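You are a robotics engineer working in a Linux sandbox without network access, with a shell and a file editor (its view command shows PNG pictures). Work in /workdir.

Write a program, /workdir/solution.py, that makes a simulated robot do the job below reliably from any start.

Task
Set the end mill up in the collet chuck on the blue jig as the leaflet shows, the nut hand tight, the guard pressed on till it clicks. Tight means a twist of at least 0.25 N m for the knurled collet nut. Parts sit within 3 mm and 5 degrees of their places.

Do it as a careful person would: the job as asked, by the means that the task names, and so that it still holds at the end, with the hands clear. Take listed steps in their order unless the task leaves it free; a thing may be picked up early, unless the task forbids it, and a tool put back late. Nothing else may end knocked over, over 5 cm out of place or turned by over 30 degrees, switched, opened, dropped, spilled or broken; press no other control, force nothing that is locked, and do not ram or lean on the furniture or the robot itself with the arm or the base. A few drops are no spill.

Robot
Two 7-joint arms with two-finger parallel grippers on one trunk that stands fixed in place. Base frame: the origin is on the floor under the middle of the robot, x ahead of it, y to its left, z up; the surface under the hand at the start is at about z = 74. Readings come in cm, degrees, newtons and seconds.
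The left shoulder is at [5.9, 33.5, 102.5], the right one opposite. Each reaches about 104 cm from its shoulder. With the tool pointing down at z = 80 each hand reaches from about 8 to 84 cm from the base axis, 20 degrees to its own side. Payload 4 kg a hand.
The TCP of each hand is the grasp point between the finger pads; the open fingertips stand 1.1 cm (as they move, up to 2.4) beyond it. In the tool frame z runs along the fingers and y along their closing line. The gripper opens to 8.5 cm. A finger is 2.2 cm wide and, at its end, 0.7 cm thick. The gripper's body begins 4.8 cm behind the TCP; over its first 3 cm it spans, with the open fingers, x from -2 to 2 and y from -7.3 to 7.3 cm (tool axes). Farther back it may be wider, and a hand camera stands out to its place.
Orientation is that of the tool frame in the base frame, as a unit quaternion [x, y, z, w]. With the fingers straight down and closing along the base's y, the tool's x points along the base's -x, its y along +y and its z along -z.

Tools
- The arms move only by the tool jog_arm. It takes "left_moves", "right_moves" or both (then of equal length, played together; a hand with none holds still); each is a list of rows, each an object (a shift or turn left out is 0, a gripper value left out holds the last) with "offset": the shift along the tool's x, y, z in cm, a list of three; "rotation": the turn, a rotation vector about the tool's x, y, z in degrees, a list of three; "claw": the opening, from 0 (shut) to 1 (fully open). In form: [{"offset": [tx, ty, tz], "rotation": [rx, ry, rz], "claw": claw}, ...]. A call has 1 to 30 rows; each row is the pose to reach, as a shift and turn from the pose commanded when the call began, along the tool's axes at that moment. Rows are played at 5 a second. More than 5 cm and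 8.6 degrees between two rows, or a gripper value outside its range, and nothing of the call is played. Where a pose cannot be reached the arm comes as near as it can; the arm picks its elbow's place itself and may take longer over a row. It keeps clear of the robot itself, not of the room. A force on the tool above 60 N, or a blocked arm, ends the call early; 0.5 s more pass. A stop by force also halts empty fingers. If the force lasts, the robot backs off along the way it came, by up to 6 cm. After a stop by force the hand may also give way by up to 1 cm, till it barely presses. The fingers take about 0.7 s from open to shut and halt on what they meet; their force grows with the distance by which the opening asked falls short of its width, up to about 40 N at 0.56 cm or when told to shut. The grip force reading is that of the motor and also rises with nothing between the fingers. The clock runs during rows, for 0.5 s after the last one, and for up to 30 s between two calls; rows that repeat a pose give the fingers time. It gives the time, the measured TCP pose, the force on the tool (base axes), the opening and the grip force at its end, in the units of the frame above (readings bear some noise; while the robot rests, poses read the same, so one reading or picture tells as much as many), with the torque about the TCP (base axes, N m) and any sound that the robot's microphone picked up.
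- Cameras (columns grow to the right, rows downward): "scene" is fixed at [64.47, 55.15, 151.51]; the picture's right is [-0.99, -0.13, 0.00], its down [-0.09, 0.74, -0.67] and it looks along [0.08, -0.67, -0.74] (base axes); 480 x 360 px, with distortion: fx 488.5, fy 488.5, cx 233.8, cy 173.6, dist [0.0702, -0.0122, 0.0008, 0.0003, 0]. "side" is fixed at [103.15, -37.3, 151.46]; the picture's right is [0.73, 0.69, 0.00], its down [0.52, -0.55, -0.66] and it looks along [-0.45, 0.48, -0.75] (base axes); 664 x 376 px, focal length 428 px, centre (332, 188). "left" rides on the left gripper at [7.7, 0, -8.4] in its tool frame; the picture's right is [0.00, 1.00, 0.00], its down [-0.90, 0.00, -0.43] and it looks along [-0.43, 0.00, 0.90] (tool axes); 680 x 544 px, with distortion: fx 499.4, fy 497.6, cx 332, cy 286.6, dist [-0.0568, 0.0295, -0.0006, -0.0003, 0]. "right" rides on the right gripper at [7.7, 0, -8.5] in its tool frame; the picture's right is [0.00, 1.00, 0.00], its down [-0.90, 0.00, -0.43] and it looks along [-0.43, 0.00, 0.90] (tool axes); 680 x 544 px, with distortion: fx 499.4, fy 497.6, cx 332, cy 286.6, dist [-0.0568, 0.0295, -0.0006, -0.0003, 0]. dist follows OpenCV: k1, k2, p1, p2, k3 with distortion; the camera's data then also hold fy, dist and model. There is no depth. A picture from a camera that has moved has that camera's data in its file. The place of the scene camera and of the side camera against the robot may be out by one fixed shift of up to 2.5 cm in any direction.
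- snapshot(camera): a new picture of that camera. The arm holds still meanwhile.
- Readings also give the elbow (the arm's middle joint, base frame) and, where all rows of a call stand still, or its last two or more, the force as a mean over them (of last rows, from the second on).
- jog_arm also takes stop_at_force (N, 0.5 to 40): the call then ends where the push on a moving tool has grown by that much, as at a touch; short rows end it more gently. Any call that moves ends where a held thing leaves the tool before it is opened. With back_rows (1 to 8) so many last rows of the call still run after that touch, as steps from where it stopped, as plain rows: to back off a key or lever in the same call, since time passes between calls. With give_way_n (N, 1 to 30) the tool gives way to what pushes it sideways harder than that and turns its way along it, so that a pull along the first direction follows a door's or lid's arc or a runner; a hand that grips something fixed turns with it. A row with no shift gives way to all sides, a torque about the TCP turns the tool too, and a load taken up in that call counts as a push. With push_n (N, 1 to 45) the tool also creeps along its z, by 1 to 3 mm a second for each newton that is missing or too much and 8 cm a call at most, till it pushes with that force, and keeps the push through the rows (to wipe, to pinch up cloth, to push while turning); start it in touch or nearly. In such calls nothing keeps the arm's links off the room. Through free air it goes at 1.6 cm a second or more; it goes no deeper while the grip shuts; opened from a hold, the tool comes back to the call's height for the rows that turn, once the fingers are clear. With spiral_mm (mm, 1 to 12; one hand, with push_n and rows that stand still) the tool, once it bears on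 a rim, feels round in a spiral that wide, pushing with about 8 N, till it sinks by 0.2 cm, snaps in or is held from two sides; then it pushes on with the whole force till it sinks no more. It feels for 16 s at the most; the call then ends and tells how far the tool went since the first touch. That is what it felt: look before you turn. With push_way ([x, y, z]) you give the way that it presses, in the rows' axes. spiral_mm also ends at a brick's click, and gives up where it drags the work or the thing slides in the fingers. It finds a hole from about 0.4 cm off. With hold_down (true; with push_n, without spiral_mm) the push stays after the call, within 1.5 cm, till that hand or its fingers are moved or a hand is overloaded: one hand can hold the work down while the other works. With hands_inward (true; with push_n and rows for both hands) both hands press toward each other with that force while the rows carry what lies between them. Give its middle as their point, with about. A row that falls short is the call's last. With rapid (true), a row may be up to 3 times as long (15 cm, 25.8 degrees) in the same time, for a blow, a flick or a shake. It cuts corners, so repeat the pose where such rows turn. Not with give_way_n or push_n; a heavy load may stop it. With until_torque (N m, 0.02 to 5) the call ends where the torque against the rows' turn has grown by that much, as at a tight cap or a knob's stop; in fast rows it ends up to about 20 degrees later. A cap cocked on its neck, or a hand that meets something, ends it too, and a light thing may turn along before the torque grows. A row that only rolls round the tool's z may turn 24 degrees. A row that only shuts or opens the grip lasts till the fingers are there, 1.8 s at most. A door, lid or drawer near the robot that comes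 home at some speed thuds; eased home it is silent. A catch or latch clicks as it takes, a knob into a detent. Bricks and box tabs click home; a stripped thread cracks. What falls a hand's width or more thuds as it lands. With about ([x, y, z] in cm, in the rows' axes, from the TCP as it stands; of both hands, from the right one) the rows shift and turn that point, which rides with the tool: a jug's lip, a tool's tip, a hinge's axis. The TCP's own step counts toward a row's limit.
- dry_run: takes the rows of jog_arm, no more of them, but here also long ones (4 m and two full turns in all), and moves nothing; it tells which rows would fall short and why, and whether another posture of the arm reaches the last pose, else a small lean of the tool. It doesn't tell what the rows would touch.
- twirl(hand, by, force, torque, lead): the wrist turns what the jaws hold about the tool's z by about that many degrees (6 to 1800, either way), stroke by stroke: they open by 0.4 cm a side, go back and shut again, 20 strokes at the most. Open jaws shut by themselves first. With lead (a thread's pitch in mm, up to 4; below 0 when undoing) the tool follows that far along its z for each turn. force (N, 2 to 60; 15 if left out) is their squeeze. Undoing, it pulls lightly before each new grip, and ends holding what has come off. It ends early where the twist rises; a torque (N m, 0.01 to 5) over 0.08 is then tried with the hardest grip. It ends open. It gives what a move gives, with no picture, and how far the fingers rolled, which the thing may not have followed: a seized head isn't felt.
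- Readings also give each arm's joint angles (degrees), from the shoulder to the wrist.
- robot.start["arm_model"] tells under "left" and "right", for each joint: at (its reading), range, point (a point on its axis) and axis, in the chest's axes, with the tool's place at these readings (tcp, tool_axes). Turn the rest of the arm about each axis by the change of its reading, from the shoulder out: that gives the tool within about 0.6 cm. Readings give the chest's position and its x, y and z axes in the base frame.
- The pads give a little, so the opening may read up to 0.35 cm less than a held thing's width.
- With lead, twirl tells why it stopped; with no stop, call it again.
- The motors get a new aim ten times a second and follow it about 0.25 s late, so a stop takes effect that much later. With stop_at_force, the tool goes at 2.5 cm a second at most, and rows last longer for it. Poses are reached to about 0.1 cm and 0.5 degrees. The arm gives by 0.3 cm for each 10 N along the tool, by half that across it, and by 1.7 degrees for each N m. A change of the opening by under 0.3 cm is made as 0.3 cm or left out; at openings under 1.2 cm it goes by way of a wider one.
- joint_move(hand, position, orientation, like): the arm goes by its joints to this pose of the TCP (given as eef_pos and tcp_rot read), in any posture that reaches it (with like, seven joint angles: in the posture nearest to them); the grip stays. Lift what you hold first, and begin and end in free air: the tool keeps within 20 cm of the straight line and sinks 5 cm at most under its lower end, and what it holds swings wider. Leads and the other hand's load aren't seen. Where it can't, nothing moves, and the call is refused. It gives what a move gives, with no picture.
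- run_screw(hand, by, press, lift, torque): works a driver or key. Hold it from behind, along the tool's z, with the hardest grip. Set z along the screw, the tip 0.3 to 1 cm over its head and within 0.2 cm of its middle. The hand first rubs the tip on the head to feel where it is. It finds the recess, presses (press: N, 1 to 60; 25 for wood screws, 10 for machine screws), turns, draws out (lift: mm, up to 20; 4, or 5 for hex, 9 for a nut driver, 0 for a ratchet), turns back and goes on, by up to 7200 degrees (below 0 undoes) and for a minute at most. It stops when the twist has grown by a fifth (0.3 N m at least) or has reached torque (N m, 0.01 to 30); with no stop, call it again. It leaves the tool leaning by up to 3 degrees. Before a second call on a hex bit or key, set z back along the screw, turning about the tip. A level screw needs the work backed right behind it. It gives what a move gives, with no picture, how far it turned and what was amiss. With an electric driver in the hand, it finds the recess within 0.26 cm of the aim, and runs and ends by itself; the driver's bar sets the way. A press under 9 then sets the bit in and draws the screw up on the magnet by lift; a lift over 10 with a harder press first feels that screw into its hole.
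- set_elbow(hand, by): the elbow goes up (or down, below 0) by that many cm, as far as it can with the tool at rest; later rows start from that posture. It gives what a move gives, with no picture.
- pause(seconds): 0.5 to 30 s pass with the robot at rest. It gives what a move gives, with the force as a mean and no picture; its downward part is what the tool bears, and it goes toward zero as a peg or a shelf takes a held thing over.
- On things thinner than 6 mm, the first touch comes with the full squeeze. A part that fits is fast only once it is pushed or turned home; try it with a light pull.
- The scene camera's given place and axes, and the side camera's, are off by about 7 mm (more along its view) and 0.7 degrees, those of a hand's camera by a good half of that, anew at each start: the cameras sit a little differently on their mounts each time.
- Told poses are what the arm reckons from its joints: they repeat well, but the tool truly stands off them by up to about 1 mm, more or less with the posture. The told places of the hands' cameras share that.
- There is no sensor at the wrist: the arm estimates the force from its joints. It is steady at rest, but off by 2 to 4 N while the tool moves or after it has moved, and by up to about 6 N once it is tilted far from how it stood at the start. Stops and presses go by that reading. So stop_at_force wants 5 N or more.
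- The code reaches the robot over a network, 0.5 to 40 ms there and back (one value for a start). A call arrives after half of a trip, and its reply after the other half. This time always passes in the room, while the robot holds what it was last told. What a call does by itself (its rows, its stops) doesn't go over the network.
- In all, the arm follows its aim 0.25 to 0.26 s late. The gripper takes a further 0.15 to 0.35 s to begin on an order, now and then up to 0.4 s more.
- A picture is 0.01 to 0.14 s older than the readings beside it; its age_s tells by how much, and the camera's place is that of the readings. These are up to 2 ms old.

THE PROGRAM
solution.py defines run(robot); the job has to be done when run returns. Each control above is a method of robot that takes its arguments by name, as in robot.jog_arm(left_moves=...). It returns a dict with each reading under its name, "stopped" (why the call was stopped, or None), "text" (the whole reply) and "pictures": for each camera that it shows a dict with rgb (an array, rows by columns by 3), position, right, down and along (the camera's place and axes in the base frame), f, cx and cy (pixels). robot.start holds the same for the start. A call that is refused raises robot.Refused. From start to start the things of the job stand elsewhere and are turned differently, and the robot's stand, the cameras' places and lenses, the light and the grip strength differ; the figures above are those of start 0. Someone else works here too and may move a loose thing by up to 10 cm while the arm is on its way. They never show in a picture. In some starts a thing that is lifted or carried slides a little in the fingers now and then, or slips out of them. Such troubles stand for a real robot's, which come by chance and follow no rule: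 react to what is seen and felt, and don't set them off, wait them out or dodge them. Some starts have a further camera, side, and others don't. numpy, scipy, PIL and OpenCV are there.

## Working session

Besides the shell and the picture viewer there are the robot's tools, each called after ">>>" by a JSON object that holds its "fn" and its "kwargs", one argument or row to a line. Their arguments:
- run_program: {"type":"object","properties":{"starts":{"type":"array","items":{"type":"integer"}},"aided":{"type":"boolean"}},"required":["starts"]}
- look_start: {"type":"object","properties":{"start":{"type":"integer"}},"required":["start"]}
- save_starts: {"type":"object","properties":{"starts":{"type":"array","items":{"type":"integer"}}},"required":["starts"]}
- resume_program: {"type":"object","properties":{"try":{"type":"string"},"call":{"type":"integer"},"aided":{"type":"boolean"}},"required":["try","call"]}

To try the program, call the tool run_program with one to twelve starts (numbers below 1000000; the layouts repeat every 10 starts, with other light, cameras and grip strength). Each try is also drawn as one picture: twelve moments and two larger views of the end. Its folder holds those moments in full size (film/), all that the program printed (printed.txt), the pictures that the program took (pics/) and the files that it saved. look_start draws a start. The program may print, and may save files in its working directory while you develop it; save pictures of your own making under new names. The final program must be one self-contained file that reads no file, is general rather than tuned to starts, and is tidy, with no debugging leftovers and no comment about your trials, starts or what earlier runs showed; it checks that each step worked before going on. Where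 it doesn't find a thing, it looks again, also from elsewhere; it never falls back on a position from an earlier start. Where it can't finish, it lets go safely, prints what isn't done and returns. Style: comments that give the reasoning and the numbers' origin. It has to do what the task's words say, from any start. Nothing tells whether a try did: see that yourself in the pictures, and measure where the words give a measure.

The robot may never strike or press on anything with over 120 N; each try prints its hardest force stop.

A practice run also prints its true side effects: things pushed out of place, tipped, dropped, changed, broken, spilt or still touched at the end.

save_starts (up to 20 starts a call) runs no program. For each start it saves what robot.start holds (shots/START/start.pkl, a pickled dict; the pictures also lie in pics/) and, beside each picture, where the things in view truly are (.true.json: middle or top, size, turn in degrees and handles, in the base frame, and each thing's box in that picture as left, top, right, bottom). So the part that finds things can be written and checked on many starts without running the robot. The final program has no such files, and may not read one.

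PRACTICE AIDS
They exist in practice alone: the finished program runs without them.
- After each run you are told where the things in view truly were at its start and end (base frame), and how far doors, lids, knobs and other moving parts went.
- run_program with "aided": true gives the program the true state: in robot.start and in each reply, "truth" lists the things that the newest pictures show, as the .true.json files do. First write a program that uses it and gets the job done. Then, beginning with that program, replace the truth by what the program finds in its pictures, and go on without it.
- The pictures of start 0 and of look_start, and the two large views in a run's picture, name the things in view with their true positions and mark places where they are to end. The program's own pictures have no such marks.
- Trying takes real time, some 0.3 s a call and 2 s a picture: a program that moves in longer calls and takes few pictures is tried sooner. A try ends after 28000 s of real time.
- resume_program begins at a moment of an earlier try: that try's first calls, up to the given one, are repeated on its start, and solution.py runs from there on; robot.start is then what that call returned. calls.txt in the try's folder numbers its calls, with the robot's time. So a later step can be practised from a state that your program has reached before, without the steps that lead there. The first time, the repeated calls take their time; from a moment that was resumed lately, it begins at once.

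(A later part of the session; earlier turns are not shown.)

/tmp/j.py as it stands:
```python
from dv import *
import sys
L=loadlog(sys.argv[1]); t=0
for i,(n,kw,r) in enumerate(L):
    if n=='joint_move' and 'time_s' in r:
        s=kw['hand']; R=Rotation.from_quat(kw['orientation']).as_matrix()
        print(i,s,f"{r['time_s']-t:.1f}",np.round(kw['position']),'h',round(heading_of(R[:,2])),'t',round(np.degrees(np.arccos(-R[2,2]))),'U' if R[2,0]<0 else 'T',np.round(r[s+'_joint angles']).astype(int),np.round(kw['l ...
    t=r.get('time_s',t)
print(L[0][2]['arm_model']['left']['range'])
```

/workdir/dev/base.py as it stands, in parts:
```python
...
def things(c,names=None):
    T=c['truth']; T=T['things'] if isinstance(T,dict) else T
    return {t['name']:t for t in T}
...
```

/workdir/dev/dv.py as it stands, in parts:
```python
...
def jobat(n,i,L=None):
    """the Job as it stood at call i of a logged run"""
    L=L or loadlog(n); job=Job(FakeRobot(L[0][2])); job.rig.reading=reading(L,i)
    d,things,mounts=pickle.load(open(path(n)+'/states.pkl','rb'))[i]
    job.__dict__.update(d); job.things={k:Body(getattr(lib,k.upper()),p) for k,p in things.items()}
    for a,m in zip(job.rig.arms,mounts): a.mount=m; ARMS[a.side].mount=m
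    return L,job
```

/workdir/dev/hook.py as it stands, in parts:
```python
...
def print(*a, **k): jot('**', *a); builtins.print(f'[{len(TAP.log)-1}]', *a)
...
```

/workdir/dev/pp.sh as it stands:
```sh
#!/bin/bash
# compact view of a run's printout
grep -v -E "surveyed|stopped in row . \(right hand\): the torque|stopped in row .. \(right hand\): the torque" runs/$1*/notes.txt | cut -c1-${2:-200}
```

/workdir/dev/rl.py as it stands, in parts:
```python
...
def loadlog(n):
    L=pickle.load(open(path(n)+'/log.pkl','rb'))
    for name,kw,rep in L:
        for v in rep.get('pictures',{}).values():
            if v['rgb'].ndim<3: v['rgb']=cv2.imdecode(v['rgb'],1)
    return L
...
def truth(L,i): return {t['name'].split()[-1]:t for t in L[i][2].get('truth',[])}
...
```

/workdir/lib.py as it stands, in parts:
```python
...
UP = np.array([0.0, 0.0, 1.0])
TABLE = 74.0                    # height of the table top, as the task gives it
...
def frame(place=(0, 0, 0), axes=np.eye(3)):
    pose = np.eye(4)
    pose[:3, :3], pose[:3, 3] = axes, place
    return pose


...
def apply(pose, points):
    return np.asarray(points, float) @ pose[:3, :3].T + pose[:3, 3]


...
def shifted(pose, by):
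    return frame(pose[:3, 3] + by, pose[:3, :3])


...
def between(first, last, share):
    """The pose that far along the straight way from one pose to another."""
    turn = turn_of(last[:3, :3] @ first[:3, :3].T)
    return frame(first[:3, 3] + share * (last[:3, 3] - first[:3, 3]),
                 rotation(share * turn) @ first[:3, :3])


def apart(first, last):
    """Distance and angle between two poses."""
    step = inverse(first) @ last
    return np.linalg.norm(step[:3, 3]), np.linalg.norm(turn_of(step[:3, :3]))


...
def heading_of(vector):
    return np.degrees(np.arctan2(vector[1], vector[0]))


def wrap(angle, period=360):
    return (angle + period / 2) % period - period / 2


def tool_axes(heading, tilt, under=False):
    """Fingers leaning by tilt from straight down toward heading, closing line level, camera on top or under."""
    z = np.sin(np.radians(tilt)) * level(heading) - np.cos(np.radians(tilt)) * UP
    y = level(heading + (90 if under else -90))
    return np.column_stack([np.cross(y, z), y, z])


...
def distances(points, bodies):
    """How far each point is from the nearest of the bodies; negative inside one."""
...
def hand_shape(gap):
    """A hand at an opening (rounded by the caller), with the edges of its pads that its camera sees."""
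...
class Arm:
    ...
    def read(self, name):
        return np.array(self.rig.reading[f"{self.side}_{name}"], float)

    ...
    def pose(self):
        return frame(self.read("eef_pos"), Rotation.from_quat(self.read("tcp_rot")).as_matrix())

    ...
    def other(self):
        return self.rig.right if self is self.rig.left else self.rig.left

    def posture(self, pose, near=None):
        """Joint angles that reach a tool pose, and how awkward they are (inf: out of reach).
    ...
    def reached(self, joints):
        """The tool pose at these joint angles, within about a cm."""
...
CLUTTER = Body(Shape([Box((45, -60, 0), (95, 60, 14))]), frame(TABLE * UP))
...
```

>>> {"fn": "run_program", "kwargs": {
  "starts": [1,2,3,4,5,6,7,8,9],
  "aided": true
}}

```text
start 1: the program ran to its end; ended at 599 s after 233 calls; force stops 0; side effects: none; picture: runs/023_start1/film.png
truly, at the start (base frame, cm): taper holder middle [73.4, 25.1, 81.8], turned -70.0 degrees; collet middle [69.5, -16.3, 77.3], turned -78.0 degrees; long end mill middle [70.7, -22.2, 78.8], turned -78.0 degrees; knurled collet nut middle [57.8, -5.0, 75.3], turned -102.0 degrees; tip guard middle [71.9, -28.1, 77.2], turned -78.0 degrees
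truly, at the end (base frame, cm): taper holder middle [73.0, 2.0, 81.8], turned -92.0 degrees; collet middle [73.0, 2.1, 87.1], turned 0.0 degrees; long end mill middle [73.0, 2.1, 89.6], turned -66.0 degrees; knurled collet nut middle [73.0, 2.0, 88.1], turned -79.0 degrees; tip guard middle [71.8, -28.0, 77.2], turned -78.0 degrees; holder stand middle [73.3, 25.1, 78.4], turned -105.0 degrees; leaflet middle [96.0, 15.3, 87.3], turned -96.0 degrees; collet block middle [70.5, -22.1, 75.3], turned -78.0 degrees
[233] To tighten the nut: the right arm does not get to [65. -0. 95.].
[233] To tighten the nut: the right arm does not get to [ 58. -27. 102.].
[233] To tighten the nut: the right arm does not get to [ 58. -27. 102.].
[233] To clear the hands: the right arm does not get to [ 58. -27. 102.].
[233] Not done: tighten the nut, put the guard in place, press the guard on.

start 2: the program crashed; ended at 480 s after 198 calls; force stops 0; side effects: none; picture: runs/023_start2/film.png
truly, at the start (base frame, cm): taper holder middle [61.9, 11.6, 81.8], turned -78.0 degrees; collet middle [73.5, -10.9, 77.3], turned -96.0 degrees; long end mill middle [72.9, -16.9, 78.8], turned -96.0 degrees; knurled collet nut middle [65.1, -18.5, 75.3], turned -63.0 degrees; tip guard middle [72.4, -22.9, 77.2], turned -96.0 degrees; holder stand middle [61.9, 11.6, 78.4], turned -113.0 degrees; collet block middle [72.9, -16.9, 75.3], turned -96.0 degrees
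truly, at the end (base frame, cm): taper holder middle [73.0, 2.0, 81.8], turned -90.0 degrees; collet middle [73.4, -10.9, 77.3], turned -95.0 degrees; long end mill middle [72.9, -16.9, 78.8], turned -95.0 degrees; knurled collet nut middle [65.1, -18.5, 75.3], turned -63.0 degrees; tip guard middle [72.4, -22.9, 77.2], turned -95.0 degrees; holder stand middle [61.7, 11.6, 78.4], turned -113.0 degrees; collet block middle [72.9, -16.9, 75.3], turned -95.0 degrees; leaflet middle [94.3, 2.1, 87.3], turned -70.0 degrees
[68] To put the holder in place: the holder is not to be made out in the fingers.
[103] To put the holder in place: the holder slipped out of the fingers.
[144] To put the holder in place: the holder does not sit right.
[154] To put the holder in place: the holder slipped out of the fingers.
[162] To put the collet in place: the right arm does not get to [ 74. -12.  92.].
[175] To put the collet in place: the right arm does not get to [73.  1. 95.].
Traceback (most recent call last):
  File "solution.py", line 1513, in run
    try: _run(TAP)
         ~~~~^^^^^
  File "solution.py", line 1438, in run
    act()
    ~~~^^
  File "solution.py", line 1359, in install
    return self.locate(part)
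           ~~~~~~~~~~~^^^^^^
  File "solution.py", line 1123, in locate
    self.examine(part, apply(pose, part.shape.middle)[:2])
    ~~~~~~~~~~~~^^^^^^^^^^^^^^^^^^^^^^^^^^^^^^^^^^^^^^^^^^
  File "solution.py", line 1090, in examine
    for pose, score in self.candidates(views, part, place, 2)[:1]:
                       ~~~~~~~~~~~~~~~^^^^^^^^^^^^^^^^^^^^^^^
  File "solution.py", line 1077, in candidates
    fits = spot(views, part.shape, part.lying, place, reach, self.others())
  File "solution.py", line 586, in spot
    fits = fit_standing(views, shape, place, reach, others)
  File "solution.py", line 562, in fit_standing
    poses = [search(bare, shape, [shifted(resting(shape, tilt), np.r_[place, 0])], feet, [])[0] for tilt in (0, 180)]
             ~~~~~~^^^^^^^^^^^^^^^^^^^^^^^^^^^^^^^^^^^^^^^^^^^^^^^^^^^^^^^^^^^^^^^^^^^^^^^^^
  File "solution.py", line 446, in search
    which, shift = np.unravel_index(table.argmax(), table.shape)
                                    ~~~~~~~~~~~~^^
ValueError: attempt to get argmax of an empty sequence

start 3: the program ran to its end; ended at 650 s after 268 calls; force stops 0; side effects: none; picture: runs/023_start3/film.png
truly, at the start (base frame, cm): taper holder middle [59.3, 8.9, 81.8], turned -52.0 degrees; collet middle [75.5, -14.8, 77.3], turned -99.0 degrees; long end mill middle [74.6, -20.7, 78.8], turned -99.0 degrees; knurled collet nut middle [65.1, -7.9, 75.3], turned -117.0 degrees; tip guard middle [73.6, -26.6, 77.2], turned -99.0 degrees; holder stand middle [59.3, 8.9, 78.4], turned -87.0 degrees; collet block middle [74.6, -20.7, 75.3], turned -99.0 degrees
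truly, at the end (base frame, cm): taper holder middle [73.0, 2.0, 81.8], turned -88.0 degrees; collet middle [73.0, 2.0, 87.1], turned -103.0 degrees; long end mill middle [73.0, 2.0, 89.6], turned -87.0 degrees; knurled collet nut middle [73.0, 2.0, 88.1], turned -60.0 degrees; tip guard middle [73.0, 2.0, 92.8], turned -99.0 degrees; holder stand middle [59.2, 9.0, 78.4], turned -87.0 degrees; collet block middle [74.6, -20.8, 75.3], turned -100.0 degrees
[128] To put the nut in place: the nut slipped out of the fingers.
[268] Done.

start 4: the program ran to its end; ended at 742 s after 347 calls; force stops 0; side effects: none; picture: runs/023_start4/film.png
truly, at the start (base frame, cm): taper holder middle [71.7, 22.3, 81.8], turned -89.0 degrees; collet middle [70.7, -13.5, 77.3], turned -98.0 degrees; long end mill middle [69.9, -19.4, 78.8], turned -98.0 degrees; knurled collet nut middle [62.1, -22.7, 75.3], turned -81.0 degrees; tip guard middle [69.1, -25.4, 77.2], turned -98.0 degrees; holder stand middle [71.7, 22.3, 78.4], turned -124.0 degrees; collet block middle [69.9, -19.4, 75.3], turned -98.0 degrees
truly, at the end (base frame, cm): taper holder middle [73.0, 2.0, 81.8], turned -88.0 degrees; collet middle [73.1, 2.0, 87.1], turned -119.0 degrees; long end mill middle [73.1, 2.0, 89.6], turned -85.0 degrees; knurled collet nut middle [73.0, 2.0, 88.1], turned -43.0 degrees; tip guard middle [73.1, 2.0, 92.7], turned -105.0 degrees; holder stand middle [71.5, 22.3, 78.4], turned -124.0 degrees; collet block middle [69.8, -19.5, 75.3], turned -97.0 degrees
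[86] To put the collet in place: the collet hangs askew in the fingers.
[126] To put the collet in place: the collet hangs askew in the fingers.
[347] Done.

start 5: the program ran to its end; ended at 551 s after 242 calls; force stops 0; side effects: none; picture: runs/023_start5/film.png
truly, at the start (base frame, cm): taper holder middle [60.3, 9.2, 81.8], turned -76.0 degrees; collet middle [71.1, -17.0, 77.3], turned -60.0 degrees; long end mill middle [74.1, -22.2, 78.8], turned -60.0 degrees; knurled collet nut middle [60.9, -13.2, 75.3], turned -106.0 degrees; tip guard middle [77.1, -27.4, 77.2], turned -60.0 degrees; holder stand middle [60.3, 9.2, 78.4], turned -111.0 degrees; collet block middle [74.1, -22.2, 75.3], turned -60.0 degrees
truly, at the end (base frame, cm): taper holder middle [73.0, 2.0, 81.8], turned -88.0 degrees; collet middle [73.0, 2.0, 87.1], turned 1.0 degrees; long end mill middle [73.0, 2.0, 89.6], turned -38.0 degrees; knurled collet nut middle [73.0, 2.0, 88.1], turned -78.0 degrees; tip guard middle [73.0, 2.0, 92.7], turned -50.0 degrees; holder stand middle [60.0, 9.2, 78.4], turned -111.0 degrees; collet block middle [74.0, -22.3, 75.3], turned -60.0 degrees
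[242] Done.

start 6: the program ran to its end; ended at 4643 s after 1567 calls; force stops 0; side effects: none; picture: runs/023_start6/film.png
truly, at the start (base frame, cm): taper holder middle [59.8, 10.0, 81.8], turned -61.0 degrees; collet middle [71.9, -20.1, 77.3], turned -87.0 degrees; long end mill middle [72.2, -26.1, 78.8], turned -87.0 degrees; knurled collet nut middle [63.5, -18.1, 75.3], turned -114.0 degrees; tip guard middle [72.5, -32.1, 77.2], turned -87.0 degrees; holder stand middle [59.8, 10.0, 78.4], turned -96.0 degrees; collet block middle [72.2, -26.1, 75.3], turned -87.0 degrees
truly, at the end (base frame, cm): taper holder middle [73.0, 1.9, 81.8], turned -90.0 degrees; collet middle [71.7, -20.9, 77.5], turned -28.0 degrees; long end mill middle [72.2, -26.1, 78.8], turned -87.0 degrees; knurled collet nut middle [63.5, -18.1, 75.3], turned -114.0 degrees; tip guard middle [72.5, -32.1, 77.2], turned -87.0 degrees; collet block middle [72.2, -26.1, 75.3], turned -87.0 degrees; holder stand middle [59.7, 10.0, 78.4], turned -96.0 degrees; leaflet middle [90.7, 15.6, 87.3], turned -79.0 degrees
[79] To put the collet in place: the collet slipped out of the fingers.
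[163] To put the collet in place: the left arm does not get to [ 89.  31. 100.].
[264] To put the collet in place: the collet is not to be seen.
[363] To put the collet in place: the collet is not to be seen.
[446] To put the collet in place: the left arm does not get to [ 94.  33. 100.].
[539] To put the collet in place: the left arm does not get to [ 94.  34. 100.].
[632] To put the collet in place: the left arm does not get to [ 94.  34. 100.].
[730] To put the collet in place: the collet is not to be seen.
[828] To put the collet in place: the collet is not to be seen.
[933] To put the collet in place: the left arm does not get to [ 94.  34. 100.].
[1038] To put the collet in place: the left arm does not get to [ 94.  34. 100.].
[1143] To put the collet in place: the left arm does not get to [ 94.  34. 100.].
[1243] To put the collet in place: the collet is not to be seen.
[1350] To put the collet in place: the left arm does not get to [ 94.  34. 100.].
[1443] To put the collet in place: the left arm does not get to [ 94.  34. 100.].
[1563] To put the collet in place: the collet is not to be seen.
[1567] Not done: put the collet in place, put the mill in place, put the nut in place, tighten the nut, put the guard in place, press the guard on.

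start 7: the program ran to its end; ended at 712 s after 302 calls; force stops 0; side effects: none; picture: runs/023_start7/film.png
truly, at the start (base frame, cm): taper holder middle [68.9, 16.4, 81.8], turned -74.0 degrees; collet middle [69.4, -20.4, 77.3], turned -64.0 degrees; long end mill middle [72.1, -25.8, 78.8], turned -64.0 degrees; knurled collet nut middle [68.1, -11.4, 75.3], turned -129.0 degrees; tip guard middle [74.7, -31.2, 77.2], turned -64.0 degrees; collet block middle [72.1, -25.8, 75.3], turned -64.0 degrees; holder stand middle [68.9, 16.4, 78.4], turned -109.0 degrees
truly, at the end (base frame, cm): taper holder middle [73.0, 2.0, 81.8], turned -91.0 degrees; collet middle [73.0, 2.0, 87.1], turned 6.0 degrees; long end mill middle [73.0, 2.0, 89.6], turned -44.0 degrees; knurled collet nut middle [73.0, 2.0, 88.1], turned -165.0 degrees; tip guard middle [73.0, 2.0, 92.7], turned -43.0 degrees; holder stand middle [68.8, 16.4, 78.4], turned -109.0 degrees; collet block middle [72.0, -25.8, 75.3], turned -64.0 degrees
[61] To put the holder in place: the holder does not sit right.
[302] Done.

start 8: the program ran to its end; ended at 583 s after 256 calls; force stops 0; side effects: none; picture: runs/023_start8/film.png
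truly, at the start (base frame, cm): taper holder middle [63.8, 19.0, 81.8], turned -46.0 degrees; collet middle [71.0, -13.8, 77.3], turned -98.0 degrees; long end mill middle [70.1, -19.7, 78.8], turned -98.0 degrees; knurled collet nut middle [56.5, -14.6, 75.3], turned -81.0 degrees; tip guard middle [69.3, -25.7, 77.2], turned -98.0 degrees; holder stand middle [63.8, 19.0, 78.4], turned -81.0 degrees
truly, at the end (base frame, cm): taper holder middle [73.0, 1.9, 81.8], turned -89.0 degrees; collet middle [73.0, 1.9, 87.1], turned -118.0 degrees; long end mill middle [73.1, 2.0, 89.6], turned -86.0 degrees; knurled collet nut middle [73.0, 1.9, 88.1], turned -58.0 degrees; tip guard middle [73.1, 2.0, 92.7], turned -108.0 degrees; holder stand middle [63.7, 19.0, 78.4], turned -81.0 degrees; collet block middle [70.1, -19.7, 75.3], turned -98.0 degrees
[256] Done.

start 9: the program ran to its end; ended at 565 s after 245 calls; force stops 0; side effects: none; picture: runs/023_start9/film.png
truly, at the start (base frame, cm): taper holder middle [60.8, 16.1, 81.8], turned -77.0 degrees; collet middle [73.4, -14.5, 77.3], turned -106.0 degrees; long end mill middle [71.8, -20.3, 78.8], turned -106.0 degrees; knurled collet nut middle [56.0, -6.5, 75.3], turned -89.0 degrees; tip guard middle [70.2, -26.1, 77.2], turned -106.0 degrees; holder stand middle [60.8, 16.1, 78.4], turned -112.0 degrees
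truly, at the end (base frame, cm): taper holder middle [73.0, 2.0, 81.8], turned -88.0 degrees; collet middle [73.0, 2.0, 87.1], turned -118.0 degrees; long end mill middle [73.1, 2.0, 89.6], turned -94.0 degrees; knurled collet nut middle [73.0, 2.0, 88.1], turned -72.0 degrees; tip guard middle [73.1, 2.0, 92.7], turned -106.0 degrees; holder stand middle [60.6, 16.1, 78.4], turned -111.0 degrees; collet block middle [71.7, -20.3, 75.3], turned -106.0 degrees
[245] Done.
```

```bash
cd /workdir
dev/pp.sh 023_start1 220 | tail -14; ./py /tmp/j.py runs/023_start1 | tail -6; echo; dev/pp.sh 023_start2 230 | grep -v candidate | cut -c1-230 | sed -n '2,60p' | grep -v "stand measured"
```

```text
[205 577s] stroke 19 False -15.28 0.05 4.19 [0.1 0.6 0.9]
[208 582s] stroke 20 True 53.55 -0.15 4.13 [-0.2 -0.4  0.7]
[211 590s] stroke 21 False -15.28 0.11 4.19 [-3.1 -0.3  0.6]
[214 598s] stroke 22 False -15.38 0.23 4.19 [-2.2 -0.3  1.1]
[217 608s] stroke 23 False -15.76 0.07 4.19 [-1.4  1.5 -0.6]
[220 616s] stroke 24 False -15.50 0.09 4.19 [-2.   1.4 -0.1]
[223 624s] stroke 25 False -14.73 0.28 4.16 [-0.7  0.3  0.4]
[226 629s] stroke 26 True 49.84 -0.18 4.16 [-2.1  0.8  2.7]
[229 638s] stroke 27 False -14.64 0.21 4.16 [ 0.1  0.5 -0.1]
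** To tighten the nut: the right arm does not get to [65. -0. 95.].
** To tighten the nut: the right arm does not get to [ 58. -27. 102.].
** To tighten the nut: the right arm does not get to [ 58. -27. 102.].
** To clear the hands: the right arm does not get to [ 58. -27. 102.].
** Not done: tighten the nut, put the guard in place, press the guard on.
113 right 5.1 [ 65.  -0. 100.] h 15 t 55 T [   6   39  -48  102  108   44 -105] [   5   38  -50  102  107   44 -105]
117 right 8.6 [57. -5. 94.] h 14 t 25 T [  4  36 -47  95  54  46 -60] [  2  37 -50  95  56  48 -61]
137 right 6.3 [ 65.  -0. 108.] h 15 t 55 T [  6  30 -46  95  89  39 -88] [  5  30 -48  95  88  40 -87]
143 right 5.3 [ 72.   2. 102.] h 30 t 28 T [ 13  48 -37  52  33  60 -13] [ 13  48 -38  51  33  60 -13]
232 left 5.0 [ 58.  27. 113.] h -10 t 25 T [-38  20 -61  83  24  63 -15] [-40  19 -66  85  25  63 -17]
[[-175.0, 175.0], [-126.0, 126.0], [-175.0, 175.0], [2.0, 145.0], [-175.0, 175.0], [-117.0, 117.0], [-175.0, 175.0]]

[35 105s] plan 4.87 left 30.00 @[61.06 11.49 88.16] yaw 30.0 axis [ 0.37  0.21 -0.91] then @[72.75  2.45 87.96] yaw -60.1 axis [ 0.21 -0.37 -0.91]
[38 128s] holder measured 0.85 @[61.88 11.58 87.95] yaw -78.2 axis [-0.1 -0.1]   T [61.9, 11.6, 81.8] -78.0 0 [75.7, 88.0]
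[38 144s] plan 4.04 left -47.87 @[61.5  12.01 87.96] yaw -48.3 axis [ 0.28 -0.31 -0.91] then @[72.75  2.45 87.96] yaw -60.1 axis [ 0.21 -0.37 -0.91]
[42 157s] holder measured 0.89 @[61.87 11.58 87.95] yaw -78.0 axis [-0.1 -0.1]   T [61.9, 11.6, 81.8] -78.0 0 [75.7, 88.0]
[45 161s] holder gap 3.00   T [61.9, 11.6, 81.8] -78.0 0 [75.7, 88.0]
[50 175s] holder held 0.68 @[72.9   2.03 98.16] yaw -86.6 axis [-0.4 -0.1] [72.99  2.05 85.86] expected [72.95  2.05 85.73]   T [73.0, 2.0, 92.0] -90.0 0 [85.8, 98.1]
[53 181s] holder held 0.69 @[73.06  1.96 98.09] yaw -93.0 axis [0.1 0.5] [73.05  1.86 85.79] expected [73.    1.86 85.81]   T [73.1, 1.9, 91.9] -93.0 1 [85.7, 98.1]
[56 187s] holder held 0.68 @[72.94  1.85 97.98] yaw -87.3 axis [-0.2 -0.2] [72.98  1.89 85.69] expected [72.92  1.93 85.67]   T [73.0, 1.9, 91.8] -90.0 1 [85.6, 98.0]
[59 192s] holder held 0.72 @[73.06  1.93 98.09] yaw -92.5 axis [0.3 0.2] [73.    1.9  85.83] expected [72.97  1.94 85.82]   T [73.0, 1.9, 91.9] -93.0 1 [85.7, 98.1]
[62 197s] holder held 0.66 @[73.    2.02 98.14] yaw -87.7 axis [-0.1 -0.3] [73.03  2.08 85.96] expected [72.97  2.13 85.86]   T [73.0, 2.1, 91.9] -91.0 1 [85.7, 98.1]
[65 203s] holder held 0.41 @[73.09  1.98 97.81] yaw -90.7 axis [-0.7  2.2] [73.24  1.51 85.86] expected [73.    2.02 85.8 ]   T [73.1, 2.0, 91.8] -93.0 1 [85.6, 98.0]
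[68 208s] holder held 0.16 @[73.16  1.76 98.07] yaw -88.7 axis [-2.   3.3] [73.59  1.05 86.81] expected [73.09  2.01 86.15]   T [73.0, 2.2, 92.1] -94.0 3 [85.8, 98.4]
[68 214s] holder held 0.16 @[73.16  1.76 98.07] yaw -88.7 axis [-2.   3.3] [73.59  1.05 86.81] expected [73.09  2.01 86.15]   T [73.0, 2.2, 92.1] -94.0 3 [85.8, 98.4]
** To put the holder in place: the holder is not to be made out in the fingers.
[93 300s] holder found 0.77 @[61.9  11.54 88.04] yaw -77.6 axis [0.1 0.1] [61.89 11.53 81.89] True   T [61.9, 11.6, 81.8] -78.0 0 [75.7, 88.0]
[93 305s] plan 4.02 left -47.85 @[61.51 11.96 88.05] yaw -47.6 axis [ 0.28 -0.31 -0.91] then @[72.75  2.45 87.96] yaw -60.1 axis [ 0.21 -0.37 -0.91]
[96 318s] holder measured 0.90 @[61.91 11.52 87.95] yaw -78.0 axis [-0.2  0.1]   T [61.9, 11.6, 81.8] -78.0 0 [75.7, 88.0]
[96 325s] plan 4.04 left -47.84 @[61.52 11.94 87.96] yaw -48.0 axis [ 0.29 -0.32 -0.9 ] then @[72.75  2.45 87.96] yaw -60.1 axis [ 0.21 -0.37 -0.91]
[99 333s] holder measured 0.88 @[61.88 11.55 87.98] yaw -78.2 axis [-0.2 -0. ]   T [61.9, 11.6, 81.8] -78.0 0 [75.7, 88.0]
[102 338s] holder gap 3.00   T [61.9, 11.6, 81.8] -78.0 0 [75.7, 88.0]
   >> 103 ['stopped in row 4 (left hand): the held thing left the tool']
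[103 340s] holder slipped @[61.55 12.01 97.89] yaw -48.1 axis [ 0.28 -0.32 -0.9 ]   T [61.8, 11.6, 81.8] -78.0 0 [75.7, 88.0]
** To put the holder in place: the holder slipped out of the fingers.
[120 411s] holder found 0.78 @[61.86 11.58 88.02] yaw -77.0 axis [ 0.  -0.1] [61.86 11.59 81.87] True   T [61.8, 11.6, 81.8] -78.0 0 [75.7, 88.0]
[120 416s] plan 4.02 left -46.94 @[61.47 12.   88.04] yaw -47.1 axis [ 0.29 -0.31 -0.91] then @[72.75  2.45 87.96] yaw -60.1 axis [ 0.21 -0.37 -0.91]
[123 426s] holder measured 0.88 @[61.91 11.59 87.93] yaw -77.3 axis [-0.2  0. ]   T [61.8, 11.6, 81.8] -78.0 0 [75.7, 88.0]
[123 431s] plan 4.04 left -47.07 @[61.52 12.01 87.94] yaw -47.3 axis [ 0.29 -0.31 -0.91] then @[72.75  2.45 87.96] yaw -60.1 axis [ 0.21 -0.37 -0.91]
[126 437s] holder measured 0.88 @[61.83 11.59 87.95] yaw -77.5 axis [-0.2 -0. ]   T [61.8, 11.6, 81.8] -78.0 0 [75.7, 88.0]
[129 441s] holder gap 3.00   T [61.8, 11.6, 81.8] -78.0 0 [75.7, 88.0]
[134 449s] holder held 0.72 @[72.92  2.05 98.23] yaw -89.7 axis [-0.7  0.6] [73.07  1.93 85.93] expected [73.01  2.01 85.83]   T [73.0, 2.0, 92.0] -90.0 0 [85.9, 98.2]
   >> 137 ['stopped in row 7 (left hand): the force on the tool changed by as much as was asked']
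[137 458s] holder lowered @[73.    1.8  88.72] yaw -89.4 axis [-0.3  0.4] to go [-0.03 -0.15  0.87] [ 0.2 -0.8 -3.2]   T [73.0, 1.9, 82.3] -92.0 2 [76.0, 88.6]
[144 469s] holder inspected 0.70 @[73.17  1.57 88.44] yaw 89.1 axis [ 0.8 -2.6] [ 0.14 -0.38  0.49]   T [73.0, 1.9, 82.3] -91.0 3 [76.0, 88.6]
** To put the holder in place: the holder does not sit right.
[144 472s] plan 4.47 left -48.45 @[72.81  2.01 88.48] yaw -51.4 axis [ 0.25 -0.29 -0.92] then @[72.66  2.39 87.96] yaw -50.1 axis [ 0.27 -0.32 -0.91]
[147 481s] holder measured 0.80 @[73.21  1.61 88.4 ] yaw 89.3 axis [ 0.8 -2.6]   T [73.0, 1.9, 82.3] -91.0 3 [76.0, 88.6]
[147 484s] plan 4.48 left -48.24 @[72.85  2.05 88.44] yaw -51.2 axis [ 0.26 -0.29 -0.92] then @[72.66  2.39 87.96] yaw -50.1 axis [ 0.27 -0.32 -0.91]
[150 488s] holder measured 0.83 @[73.12  1.6  88.37] yaw 89.1 axis [ 0.8 -2.6]   T [73.0, 1.9, 82.3] -91.0 3 [76.0, 88.6]
[153 491s] holder gap 2.95   T [73.0, 1.9, 82.3] -91.0 3 [76.0, 88.6]
   >> 154 ['stopped in row 4 (left hand): the held thing left the tool']
[154 493s] holder slipped @[72.78  2.   97.54] yaw -51.2 axis [ 0.25 -0.28 -0.93]   T [73.0, 2.0, 81.8] -90.0 0 [75.7, 88.0]
** To put the holder in place: the holder slipped out of the fingers.
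[161 506s] holder inspected 0.76 @[72.98  1.92 88.02] yaw 90.0 axis [-0.4 -0.1] [-0.05 -0.03  0.07]   T [73.0, 2.0, 81.8] -90.0 0 [75.7, 88.0]
[161 509s] plan 10.36 right 80.00 @[ 73.55 -11.56  80.31] yaw 80.0 axis [ 0.07  0.42 -0.91] then @[72.68  1.4  90.12] yaw 59.9 axis [ 0.21  0.37 -0.91]
** To put the collet in place: the right arm does not get to [ 74. -12.  92.].
[162 518s] plan 11.31 right -40.00 @[ 73.19 -10.58  80.31] yaw -40.0 axis [ 0.32 -0.27 -0.91] then @[72.68  1.4  90.12] yaw 59.9 axis [ 0.21  0.37 -0.91]
[167 528s] block measured 0.95 @[ 72.99 -16.97  73.93] yaw -95.6 axis [0. 0.]   T [72.9, -16.9, 75.3] -96.0 0 [74.0, 76.6]
[167 528s] collet measured 0.70 @[ 73.53 -10.96  79.13] yaw 0.0 axis [-0.  0.]   T [73.5, -10.9, 77.3] -96.0 0 [75.4, 79.2]
[167 531s] plan 11.33 right -40.06 @[ 73.07 -10.58  80.3 ] yaw -40.0 axis [ 0.32 -0.27 -0.91] then @[72.68  1.4  90.12] yaw 59.9 axis [ 0.21  0.37 -0.91]
[171 537s] block measured 0.94 @[ 72.92 -16.95  73.93] yaw -95.6 axis [-0.  0.]   T [72.9, -16.9, 75.3] -96.0 0 [74.0, 76.6]
[171 537s] collet measured 0.69 @[ 73.47 -10.93  79.11] yaw 0.0 axis [-0.1  0.1]   T [73.5, -10.9, 77.3] -96.0 0 [75.4, 79.2]
[174 540s] collet gap 1.99   T [73.5, -11.0, 77.3] -95.0 1 [75.4, 79.2]
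** To put the collet in place: the right arm does not get to [73.  1. 95.].
```

```bash
cd /workdir && grep -h "holder lowered" runs/023_*/notes.txt | cut -c1-200; dev/pp.sh 023_start1 220 | grep -E "stroke|nut"; grep -c REFUSED runs/023_*/notes.txt; cat > /tmp/r3.py <<'E'
from dv import *
import sys
for n in (1,2,3,4,5,7,8,9):
    L=loadlog(f'runs/023_start{n}'); print(n,'grip force',sorted({round(max(r['left_gripper_force'],r['right_gripper_force'])) for _,_,r in L if 'left_gripper_force' in r})[-4:], 'stops', ''.join('T' if r['stopped'] else '.' for _,k,r in L if 'until_torque' in k))
L=loadlog('runs/023_start1')
for i,(n,k,r) in enumerate(L):
    if 'until_torque' in k and i%2: print(i,r['right_joint angles'],r['right_elbow'],np.round(r['right_moment'],2),r['right_gripper_force'])
E
./py /tmp/r3.py
```

```text
[54 160s] holder lowered @[72.92  1.98 88.05] yaw -90.0 axis [-0.  -0.3] to go [-0.01 -0.03  0.2 ] [0.3 0.2 4.5]   T [73.0, 1.9, 81.9] -90.0 0 [75.7, 88.0]
[137 458s] holder lowered @[73.    1.8  88.72] yaw -89.4 axis [-0.3  0.4] to go [-0.03 -0.15  0.87] [ 0.2 -0.8 -3.2]   T [73.0, 1.9, 82.3] -92.0 2 [76.0, 88.6]
[55 172s] holder lowered @[73.01  2.03 88.07] yaw -90.1 axis [-0.4  0.1] to go [0.01 0.02 0.26] [ 3.6 -0.6  1.9]   T [73.0, 1.9, 81.9] -90.0 0 [75.7, 88.0]
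[57 177s] holder lowered @[73.03  1.97 88.06] yaw -90.0 axis [-0.2  0.2] to go [0.03 0.01 0.22] [-1.  -0.7  4.2]   T [73.0, 2.0, 81.9] -90.0 1 [75.7, 88.1]
[55 185s] holder lowered @[73.01  1.95 88.08] yaw -90.2 axis [-0.4  0.1] to go [-0.02 -0.04  0.2 ] [-2.  -0.9  2.5]   T [73.0, 2.0, 81.9] -90.0 0 [75.7, 88.0]
[57 189s] holder lowered @[73.05  2.03 88.16] yaw -89.9 axis [0.  0.1] to go [0.03 0.02 0.24] [-0.2  2.9  4.5]   T [73.0, 1.9, 81.9] -90.0 0 [75.7, 88.0]
[54 152s] holder lowered @[73.01  2.   88.53] yaw -90.1 axis [-0.1 -0.1] to go [-0.03 -0.06  0.66] [ 0.  -0.9 -1.4]   T [73.0, 2.0, 82.3] -91.0 2 [76.1, 88.5]
[81 224s] holder lowered @[73.01  2.06 88.52] yaw -89.8 axis [-0.2  0.3] to go [-0.03  0.    0.65] [ 1.7  1.5 -0.4]   T [73.0, 2.0, 82.3] -92.0 2 [76.1, 88.6]
[53 168s] holder lowered @[73.01  1.99 88.1 ] yaw -89.7 axis [-0.3 -0.3] to go [ 0.02 -0.01  0.17] [-1.6  2.  -2.7]   T [73.0, 1.9, 81.9] -90.0 0 [75.7, 88.0]
[54 176s] holder lowered @[73.02  2.   88.09] yaw -90.1 axis [0.  0.2] to go [ 0.02 -0.02  0.26] [-3.6  1.3 -0.2]   T [73.0, 1.9, 81.9] -90.0 1 [75.7, 88.1]
[119 316s] nut measured 0.90 @[57.73 -4.94 76.79] yaw -8.4 axis [0. 0.]   T [57.8, -5.0, 75.3] -102.0 0 [74.0, 76.6]
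[124 329s] nut measured 0.87 @[57.7  -4.94 76.8 ] yaw -11.2 axis [0. 0.]   T [57.8, -5.0, 75.3] -102.0 0 [74.0, 76.6]
[127 333s] nut gap 4.16   T [57.8, -5.0, 75.3] -102.0 0 [74.0, 76.6]
[131 343s] nut held 0.81 @[72.98  2.06 98.67] yaw 40.1 axis [0.3 0.7] [72.97  2.03 96.07] expected [72.96  2.02 96.14]   T [73.0, 2.1, 97.3] -54.0 0 [96.0, 98.6]
[134 353s] nut lowered @[72.91  1.95 89.94] yaw 40.1 axis [-0.2  0.3] to go [-0.02 -0.05  0.24] [-1.4 -2.6  3.6]   T [72.9, 2.0, 88.6] -53.0 0 [87.2, 89.9]
[141 362s] nut inspected 0.80 @[72.93  1.99 89.88] yaw -180.0 axis [-0.4 -0.1] [ 0.   -0.02  0.08]   T [73.0, 2.0, 88.5] -53.0 0 [87.2, 89.8]
[148 384s] stroke 0 False -15.17 0.06 4.16 [ 2.  -0.7 -0.8]
[151 394s] stroke 1 False -15.20 -0.07 4.16 [1.1 1.6 1. ]
[154 402s] stroke 2 False -14.79 -0.03 4.16 [ 1.8  0.9 -0.3]
[157 412s] stroke 3 False -15.18 -0.03 4.13 [ 0.3 -0.6  3.1]
[160 420s] stroke 4 False -15.05 -0.04 4.08 [2.6 1.6 3.7]
[163 429s] stroke 5 False -15.44 0.01 4.08 [ 0.7 -0.7  1. ]
[166 441s] stroke 6 False -15.49 -0.15 4.03 [-0.3  1.4  4.3]
[169 453s] stroke 7 False -15.70 -0.15 4.03 [0.1 0.2 1.1]
[172 463s] stroke 8 False -14.82 -0.18 4.03 [-1.8  3.2  0.7]
[175 474s] stroke 9 False -14.79 -0.01 4.03 [2.6 1.5 0.3]
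[178 485s] stroke 10 False -15.47 0.06 4.03 [ 2.   0.4 -0.9]
[181 499s] stroke 11 False -14.18 0.00 4.03 [1.4 0.3 0.2]
[184 513s] stroke 12 False -14.85 -0.05 4.19 [-0.4  0.3  2.1]
[187 525s] stroke 13 False -14.82 0.00 4.19 [0.2 1.4 0.8]
[190 532s] stroke 14 True 56.56 -0.13 4.08 [-1.1 -0.7 -0.4]
[193 540s] stroke 15 False -15.38 0.28 4.19 [-1.9 -1.1 -1. ]
[196 549s] stroke 16 False -14.91 0.08 4.19 [-0.5  1.3  0.3]
[199 559s] stroke 17 False -15.28 0.18 4.19 [0.4 0.  0.8]
[202 568s] stroke 18 False -15.26 0.22 4.19 [1.  0.6 0.9]
[205 577s] stroke 19 False -15.28 0.05 4.19 [0.1 0.6 0.9]
[208 582s] stroke 20 True 53.55 -0.15 4.13 [-0.2 -0.4  0.7]
[211 590s] stroke 21 False -15.28 0.11 4.19 [-3.1 -0.3  0.6]
[214 598s] stroke 22 False -15.38 0.23 4.19 [-2.2 -0.3  1.1]
[217 608s] stroke 23 False -15.76 0.07 4.19 [-1.4  1.5 -0.6]
[220 616s] stroke 24 False -15.50 0.09 4.19 [-2.   1.4 -0.1]
[223 624s] stroke 25 False -14.73 0.28 4.16 [-0.7  0.3  0.4]
[226 629s] stroke 26 True 49.84 -0.18 4.16 [-2.1  0.8  2.7]
[229 638s] stroke 27 False -14.64 0.21 4.16 [ 0.1  0.5 -0.1]
** To tighten the nut: the right arm does not get to [65. -0. 95.].
** To tighten the nut: the right arm does not get to [ 58. -27. 102.].
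** To tighten the nut: the right arm does not get to [ 58. -27. 102.].
** Not done: tighten the nut, put the guard in place, press the guard on.
runs/023_start1/notes.txt:0
runs/023_start2/notes.txt:0
runs/023_start3/notes.txt:0
runs/023_start4/notes.txt:0
runs/023_start5/notes.txt:0
runs/023_start6/notes.txt:0
runs/023_start7/notes.txt:0
runs/023_start8/notes.txt:0
runs/023_start9/notes.txt:0
1 grip force [0, 19, 20, 21] stops ..............T.....T.....T.
2 grip force [21, 22, 28, 29] stops 
3 grip force [19, 20, 23, 24] stops ............TTT
4 grip force [40, 41, 44, 45] stops ............TTT
5 grip force [33, 35, 36, 37] stops ............TTT
7 grip force [27, 28, 29, 30] stops ..............T.TT..T.TTT
8 grip force [21, 22, 26, 27] stops ............TT.TTT
9 grip force [34, 39, 41, 42] stops ............TTT
151 [32.9, 56.8, -9.9, 49.6, 35.2, 60.3, -66.0] [35.81, -14.3, 125.59] [-0.17 -0.15 -0.07] 20.4
157 [33.4, 56.9, -9.0, 49.3, 34.6, 60.3, -66.3] [35.71, -14.1, 125.51] [-0.05 -0.15 -0.03] 20.7
163 [32.9, 57.1, -10.0, 49.0, 35.1, 60.8, -66.1] [35.9, -14.29, 125.41] [ 0.07 -0.18  0.01] 20.9
169 [33.1, 57.1, -10.0, 49.3, 35.8, 60.6, -66.5] [35.79, -14.22, 125.41] [-0.1  -0.16 -0.15] 20.6
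175 [33.3, 56.7, -8.8, 49.8, 34.2, 59.8, -65.8] [35.68, -14.22, 125.7] [-0.12  0.02 -0.01] 20.7
181 [33.0, 56.6, -9.2, 49.8, 34.3, 59.7, -65.5] [35.7, -14.31, 125.7] [-0.12 -0.04  0.  ] 20.8
187 [33.2, 56.7, -9.3, 49.8, 34.8, 59.9, -65.9] [35.7, -14.2, 125.59] [-0.38 -0.21  0.  ] 20.8
193 [33.7, 56.9, -8.0, 49.1, 33.3, 60.4, -64.9] [35.6, -13.92, 125.5] [-0.05 -0.24  0.28] 20.5
199 [33.3, 56.9, -9.4, 49.5, 35.1, 60.4, -66.0] [35.71, -14.19, 125.6] [0.02 0.05 0.18] 20.9
205 [33.0, 57.0, -9.9, 49.2, 35.2, 60.6, -65.7] [35.9, -14.3, 125.51] [-0.25 -0.14  0.05] 20.9
211 [33.7, 56.7, -8.0, 49.6, 33.4, 59.9, -65.0] [35.5, -14.0, 125.7] [-0.29 -0.38  0.11] 20.6
217 [33.5, 57.1, -8.6, 48.8, 33.7, 60.8, -65.2] [35.7, -14.01, 125.39] [-0.24 -0.15  0.07] 20.8
223 [33.0, 56.7, -9.2, 49.6, 34.2, 60.0, -65.0] [35.71, -14.3, 125.68] [ 0.14 -0.16  0.28] 20.9
229 [33.8, 56.5, -7.4, 50.3, 33.1, 59.1, -64.9] [35.41, -13.9, 125.8] [-0.3  -0.11  0.21] 20.7
```

```bash
cd /workdir && cat > /tmp/r4.py <<'E'
from dv import *
for run in ['018_start10','022_start0']+[f'023_start{n}' for n in (1,3,4,5,7,8,9)]:
    L=loadlog('runs/'+run); I=[i for i,(n,k,r) in enumerate(L) if 'until_torque' in k]
    y=[truth(L,i).get('nut',{}).get('yaw') for i in [I[0]-2]+[i+1 for i in I]]
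    d=[int(-wrap(b-a)) for a,b in zip(y,y[1:])]
    print(run,'grip',L[I[3]][2]['right_gripper_force'],'land',y[0],'total',sum(d),d[:22])
    print('     M',[round(L[i+1][2]['right_moment'][2]-L[i][2]['right_moment'][2],2) for i in I[11:20]])
print(L[I[-1]][2]['text'][:1500]); print(L[I[-1]][2]['truth'][0])
E
./py /tmp/r4.py
```

```text
018_start10 grip 39.4 land -43.0 total 1102 [89, 90, 89, 90, 90, 88, 90, 90, 88, 89, 85, 89, 32, 3]
     M [0.07, 0.1, 0.4]
022_start0 grip 39.4 land 160.0 total 1111 [90, 90, 89, 91, 90, 90, 90, 91, 89, 91, 90, 91, 25, 0, 1, 0, 2, -1, 0, 1, -1, 2]
     M [0.07, 0.12, -0.04, 0.18, 0.07, 0.21, -0.16, -0.11, 0.02]
023_start1 grip 20.7 land -53.0 total 1106 [90, 90, 91, 91, 94, 90, 91, 90, 90, 90, 89, 91, 15, 1, 0, 0, 0, 1, 0, 1, -1, 1]
     M [-0.24, -0.14, -0.12, 0.07, -0.22, -0.11, -0.18, -0.28, -0.2]
023_start3 grip 24.0 land -36.0 total 1104 [90, 89, 89, 87, 90, 90, 90, 90, 90, 90, 89, 90, 30, 0, 0]
     M [0.03, -0.06, 0.18, 0.2]
023_start4 grip 44.4 land -13.0 total 1110 [90, 90, 90, 90, 91, 89, 90, 89, 90, 90, 89, 90, 27, 4, 1]
     M [0.07, -0.01, 0.2, 0.09]
023_start5 grip 36.3 land -51.0 total 1107 [91, 91, 92, 91, 92, 91, 90, 91, 91, 90, 90, 89, 9, 10, -1]
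     M [-0.15, 0.01, 0.25, 0.1]
023_start7 grip 28.5 land -136.0 total 1109 [90, 90, 90, 90, 90, 89, 90, 91, 90, 91, 90, 90, 24, 2, -1, 1, 0, 1, 0, 1, -1, 1]
     M [-0.05, -0.15, -0.14, -0.04, -0.31, -0.04, 0.0, -0.19, -0.22]
023_start8 grip 26.6 land -35.0 total 1103 [89, 89, 89, 89, 90, 90, 90, 89, 91, 89, 90, 91, 27, 0, 2, -3, 0, 1]
     M [-0.15, -0.14, 0.01, -0.25, 0.0, 0.04, 0.03]
023_start9 grip 41.0 land -47.0 total 1105 [90, 91, 90, 90, 91, 90, 91, 90, 91, 91, 92, 93, 14, 2, -1]
     M [-0.25, 0.09, 0.19, -0.03]
time_s: 468.9
left_eef_pos: [70.8, 14.61, 97.61]
left_tcp_rot: [0.584, 0.693, -0.272, 0.324]
left_ft_force: [-0.4, 0.3, -2.1]
left_moment: [-0.25, 0.0, 0.13]
left_finger_gap: 8.51
left_gripper_force: 0.1
left_joint angles: [-17.7, 53.0, -29.6, 62.8, -29.6, 62.1, -86.3]
left_elbow: [37.7, 43.81, 128.0]
right_eef_pos: [72.65, 1.55, 89.71]
right_tcp_rot: [0.864, 0.442, 0.216, -0.11]
right_ft_force: [0.2, -2.3, 2.5]
right_moment: [0.19, 0.27, 0.1]
right_finger_gap: 4.16
right_gripper_force: 40.8
right_joint angles: [4.6, 58.7, -43.1, 58.2, 29.1, 47.8, 16.7]
right_elbow: [41.69, -30.91, 124.69]
right joints allow a turn about the tool's z of: [230.0, -170.0]
chest position: [-0.01, 0.01, 102.47]
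chest axes: [[1.0, 0.0, 0.0], [0.0, 1.0, 0.0], [0.0, 0.0, 1.0]]
stopped in row 5 (right hand): the torque grew by the amount asked; the commanded pose is now the measured one
{'name': 'taper holder', 'centre': [73.0, 2.0, 81.9], 'size': [4.3, 4.6, 12.3], 'yaw': -88.0, 'tilt': 0, 'foot_top_z': [75.7, 88.0]}
```

```bash
cd /workdir && cat > /tmp/r5.py <<'E'
from dv import *
def why(arm,start,goal,skin,obstacles,joints):
    for height in np.arange(min(start[2, 3], goal[2, 3]), TABLE + 42, 3):
        first, last = (shifted(end, max(height - end[2, 3], 0) * UP) for end in (start, goal))
        (leaving, cost), shares = arm.posture(first, joints), np.linspace(0, 1, 15)
        arriving, more = arm.posture(last, leaving)
        if leaving is None or arriving is None: print(round(height),'reach',cost,more); continue
        st = [between(first, last, share) for share in shares]
        way = [arm.reached(leaving + share * (arriving - leaving)) for share in shares]
        print(round(height),round(cost,1),round(more,1),leaving.round(),arriving.round(),'sink',round(min(first[2, 3], last[2, 3])-min(p[2,3] for p in way),1),'stray',round(max(apart(*pair)[0] for pair in zip(way, st)),1),'clear',distances(np.vstack([apply(pose, skin) for pose in way]), obstacles).min().round(1))
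for run,i,goal in (('023_start2',161,frame((73.55,-11.56,92.3),tool_axes(80,25))),('023_start2',174,frame((72.68,1.4,95),tool_axes(60,25)))):
    L,job=jobat('runs/'+run,i); arm=job.rig.right
    print(arm.pose[:3,3],heading_of(arm.pose[:3,2]),arm.read('joint angles'),arm.other.pose[:3,3])
    why(arm,arm.pose,goal,hand_shape(round(arm.gap,1)).skin,[CLUTTER,arm.other.body]+[job.things[n] for n in job.placed],arm.read('joint angles'))
for i in range(160,177): print(i,L[i][0],L[i][1].get('hand'),L[i][2].get('right_eef_pos'),L[i][2].get('right_joint angles'),L[i][2].get('stopped'))
E
./py /tmp/r5.py
```

```text
[65.49 -0.12 93.99] 14.945630941193256 [ 13.9  41.3 -34.7 105.6 -59.6 -39.9  57.5] [70.79 14.55 97.67]
92 0.3 1.4 [  8.  44. -45. 105. -61. -46.  63.] [ -3.  60. -34.  43.   6.  72.  65.] sink 0.0 stray 18.7 clear -0.7
95 0.3 1.5 [  8.  43. -46. 105. -64. -45.  66.] [ -2.  59. -34.  39.   6.  76.  64.] sink 0.0 stray 19.8 clear -0.0
98 0.4 1.6 [  6.  40. -48. 103. -69. -44.  72.] [ -1.  58. -34.  34.   6.  81.  64.] sink 0.0 stray 21.6 clear -0.8
101 0.4 1.9 [  5.  37. -50. 101. -76. -44.  78.] [  1.  58. -33.  27.   5.  87.  63.] sink 0.0 stray 23.7 clear 1.0
104 0.5 3.3 [  3.  35. -53.  99. -82. -44.  85.] [  3.  59. -32.  18.   5.  95.  63.] sink 0.0 stray 26.2 clear 3.7
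107 reach 0.6523522622281425 inf
110 reach 0.7638808949353951 inf
113 reach 0.8819035076053318 inf
[ 72.93 -10.55  80.31] -39.95334420308612 [  14.3   66.6  -38.2   55.1 -116.   -69.5   83.1] [70.82 14.47 97.73]
80 1.0 1.8 [  14.   66.  -39.   54. -116.  -70.   84.] [ 10.  56. -35.  45.  17.  63.  30.] sink 0.0 stray 31.7 clear -7.0
83 1.0 1.9 [  14.   64.  -39.   53. -118.  -73.   86.] [ 10.  56. -35.  45.  17.  63.  30.] sink 0.0 stray 32.3 clear -7.0
86 1.0 1.9 [  15.   62.  -40.   52. -119.  -75.   88.] [ 10.  56. -35.  45.  17.  63.  30.] sink 0.0 stray 32.9 clear -4.4
89 1.0 2.0 [  15.   60.  -40.   49. -120.  -78.   90.] [ 10.  56. -35.  45.  17.  63.  30.] sink 0.0 stray 33.6 clear -1.4
92 1.1 2.1 [  16.   59.  -40.   46. -121.  -81.   93.] [ 10.  56. -35.  45.  17.  63.  30.] sink 0.0 stray 34.4 clear 0.2
95 1.1 2.2 [  16.   58.  -40.   43. -122.  -84.   96.] [ 10.  56. -35.  45.  16.  63.  30.] sink 0.0 stray 35.4 clear 1.0
98 1.1 2.4 [  17.   57.  -40.   38. -123.  -88.   99.] [ 11.  55. -35.  40.  16.  68.  30.] sink 0.0 stray 37.2 clear 1.8
101 1.3 2.7 [  20.   56.  -34.   33. -128.  -90.  104.] [ 12.  55. -34.  35.  15.  73.  30.] sink 0.0 stray 38.9 clear 3.3
104 1.7 3.2 [  22.   56.  -33.   25. -128.  -95.  108.] [ 14.  55. -34.  28.  15.  79.  31.] sink 0.0 stray 41.2 clear 4.9
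107 reach inf 1.5799184255364302
110 reach inf inf
113 reach inf inf
160 snapshot None None None None
161 snapshot None None None None
162 joint_move left [65.49, -0.13, 93.99] [13.9, 41.3, -34.7, 105.6, -59.6, -39.9, 57.5] None
163 joint_move left [65.49, -0.13, 94.0] [13.9, 41.3, -34.7, 105.6, -59.6, -39.9, 57.5] None
164 jog_arm None [65.48, -0.13, 95.28] [14.0, 39.6, -34.3, 105.1, -62.2, -38.5, 59.7] None
165 joint_move right [73.2, -10.61, 95.3] [15.4, 58.7, -42.8, 43.7, -119.3, -84.1, 94.4] None
166 jog_arm None [73.1, -10.59, 92.31] [15.4, 59.8, -40.6, 46.1, -120.6, -81.1, 92.9] None
167 snapshot None None None None
168 jog_arm None [73.11, -10.58, 92.34] [15.4, 59.8, -40.6, 46.1, -120.6, -81.1, 92.9] None
169 jog_arm None [73.19, -10.5, 92.86] [15.6, 59.7, -40.7, 45.3, -120.7, -81.7, 93.5] None
170 jog_arm None [73.08, -10.7, 83.91] [14.4, 64.1, -38.8, 53.9, -117.1, -72.3, 85.1] None
171 snapshot None None None None
172 jog_arm None [73.06, -10.48, 82.77] [14.6, 64.9, -38.5, 54.2, -116.7, -71.4, 84.2] None
173 jog_arm None [72.93, -10.53, 80.31] [14.3, 66.6, -38.2, 55.1, -116.0, -69.6, 83.1] None
174 jog_arm None [72.93, -10.55, 80.31] [14.3, 66.6, -38.2, 55.1, -116.0, -69.5, 83.1] None
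175 joint_move left [72.93, -10.54, 80.31] [14.3, 66.6, -38.2, 55.1, -116.0, -69.5, 83.1] None
176 pause None [72.93, -10.55, 80.31] [14.3, 66.6, -38.2, 55.1, -116.0, -69.5, 83.1] None
```

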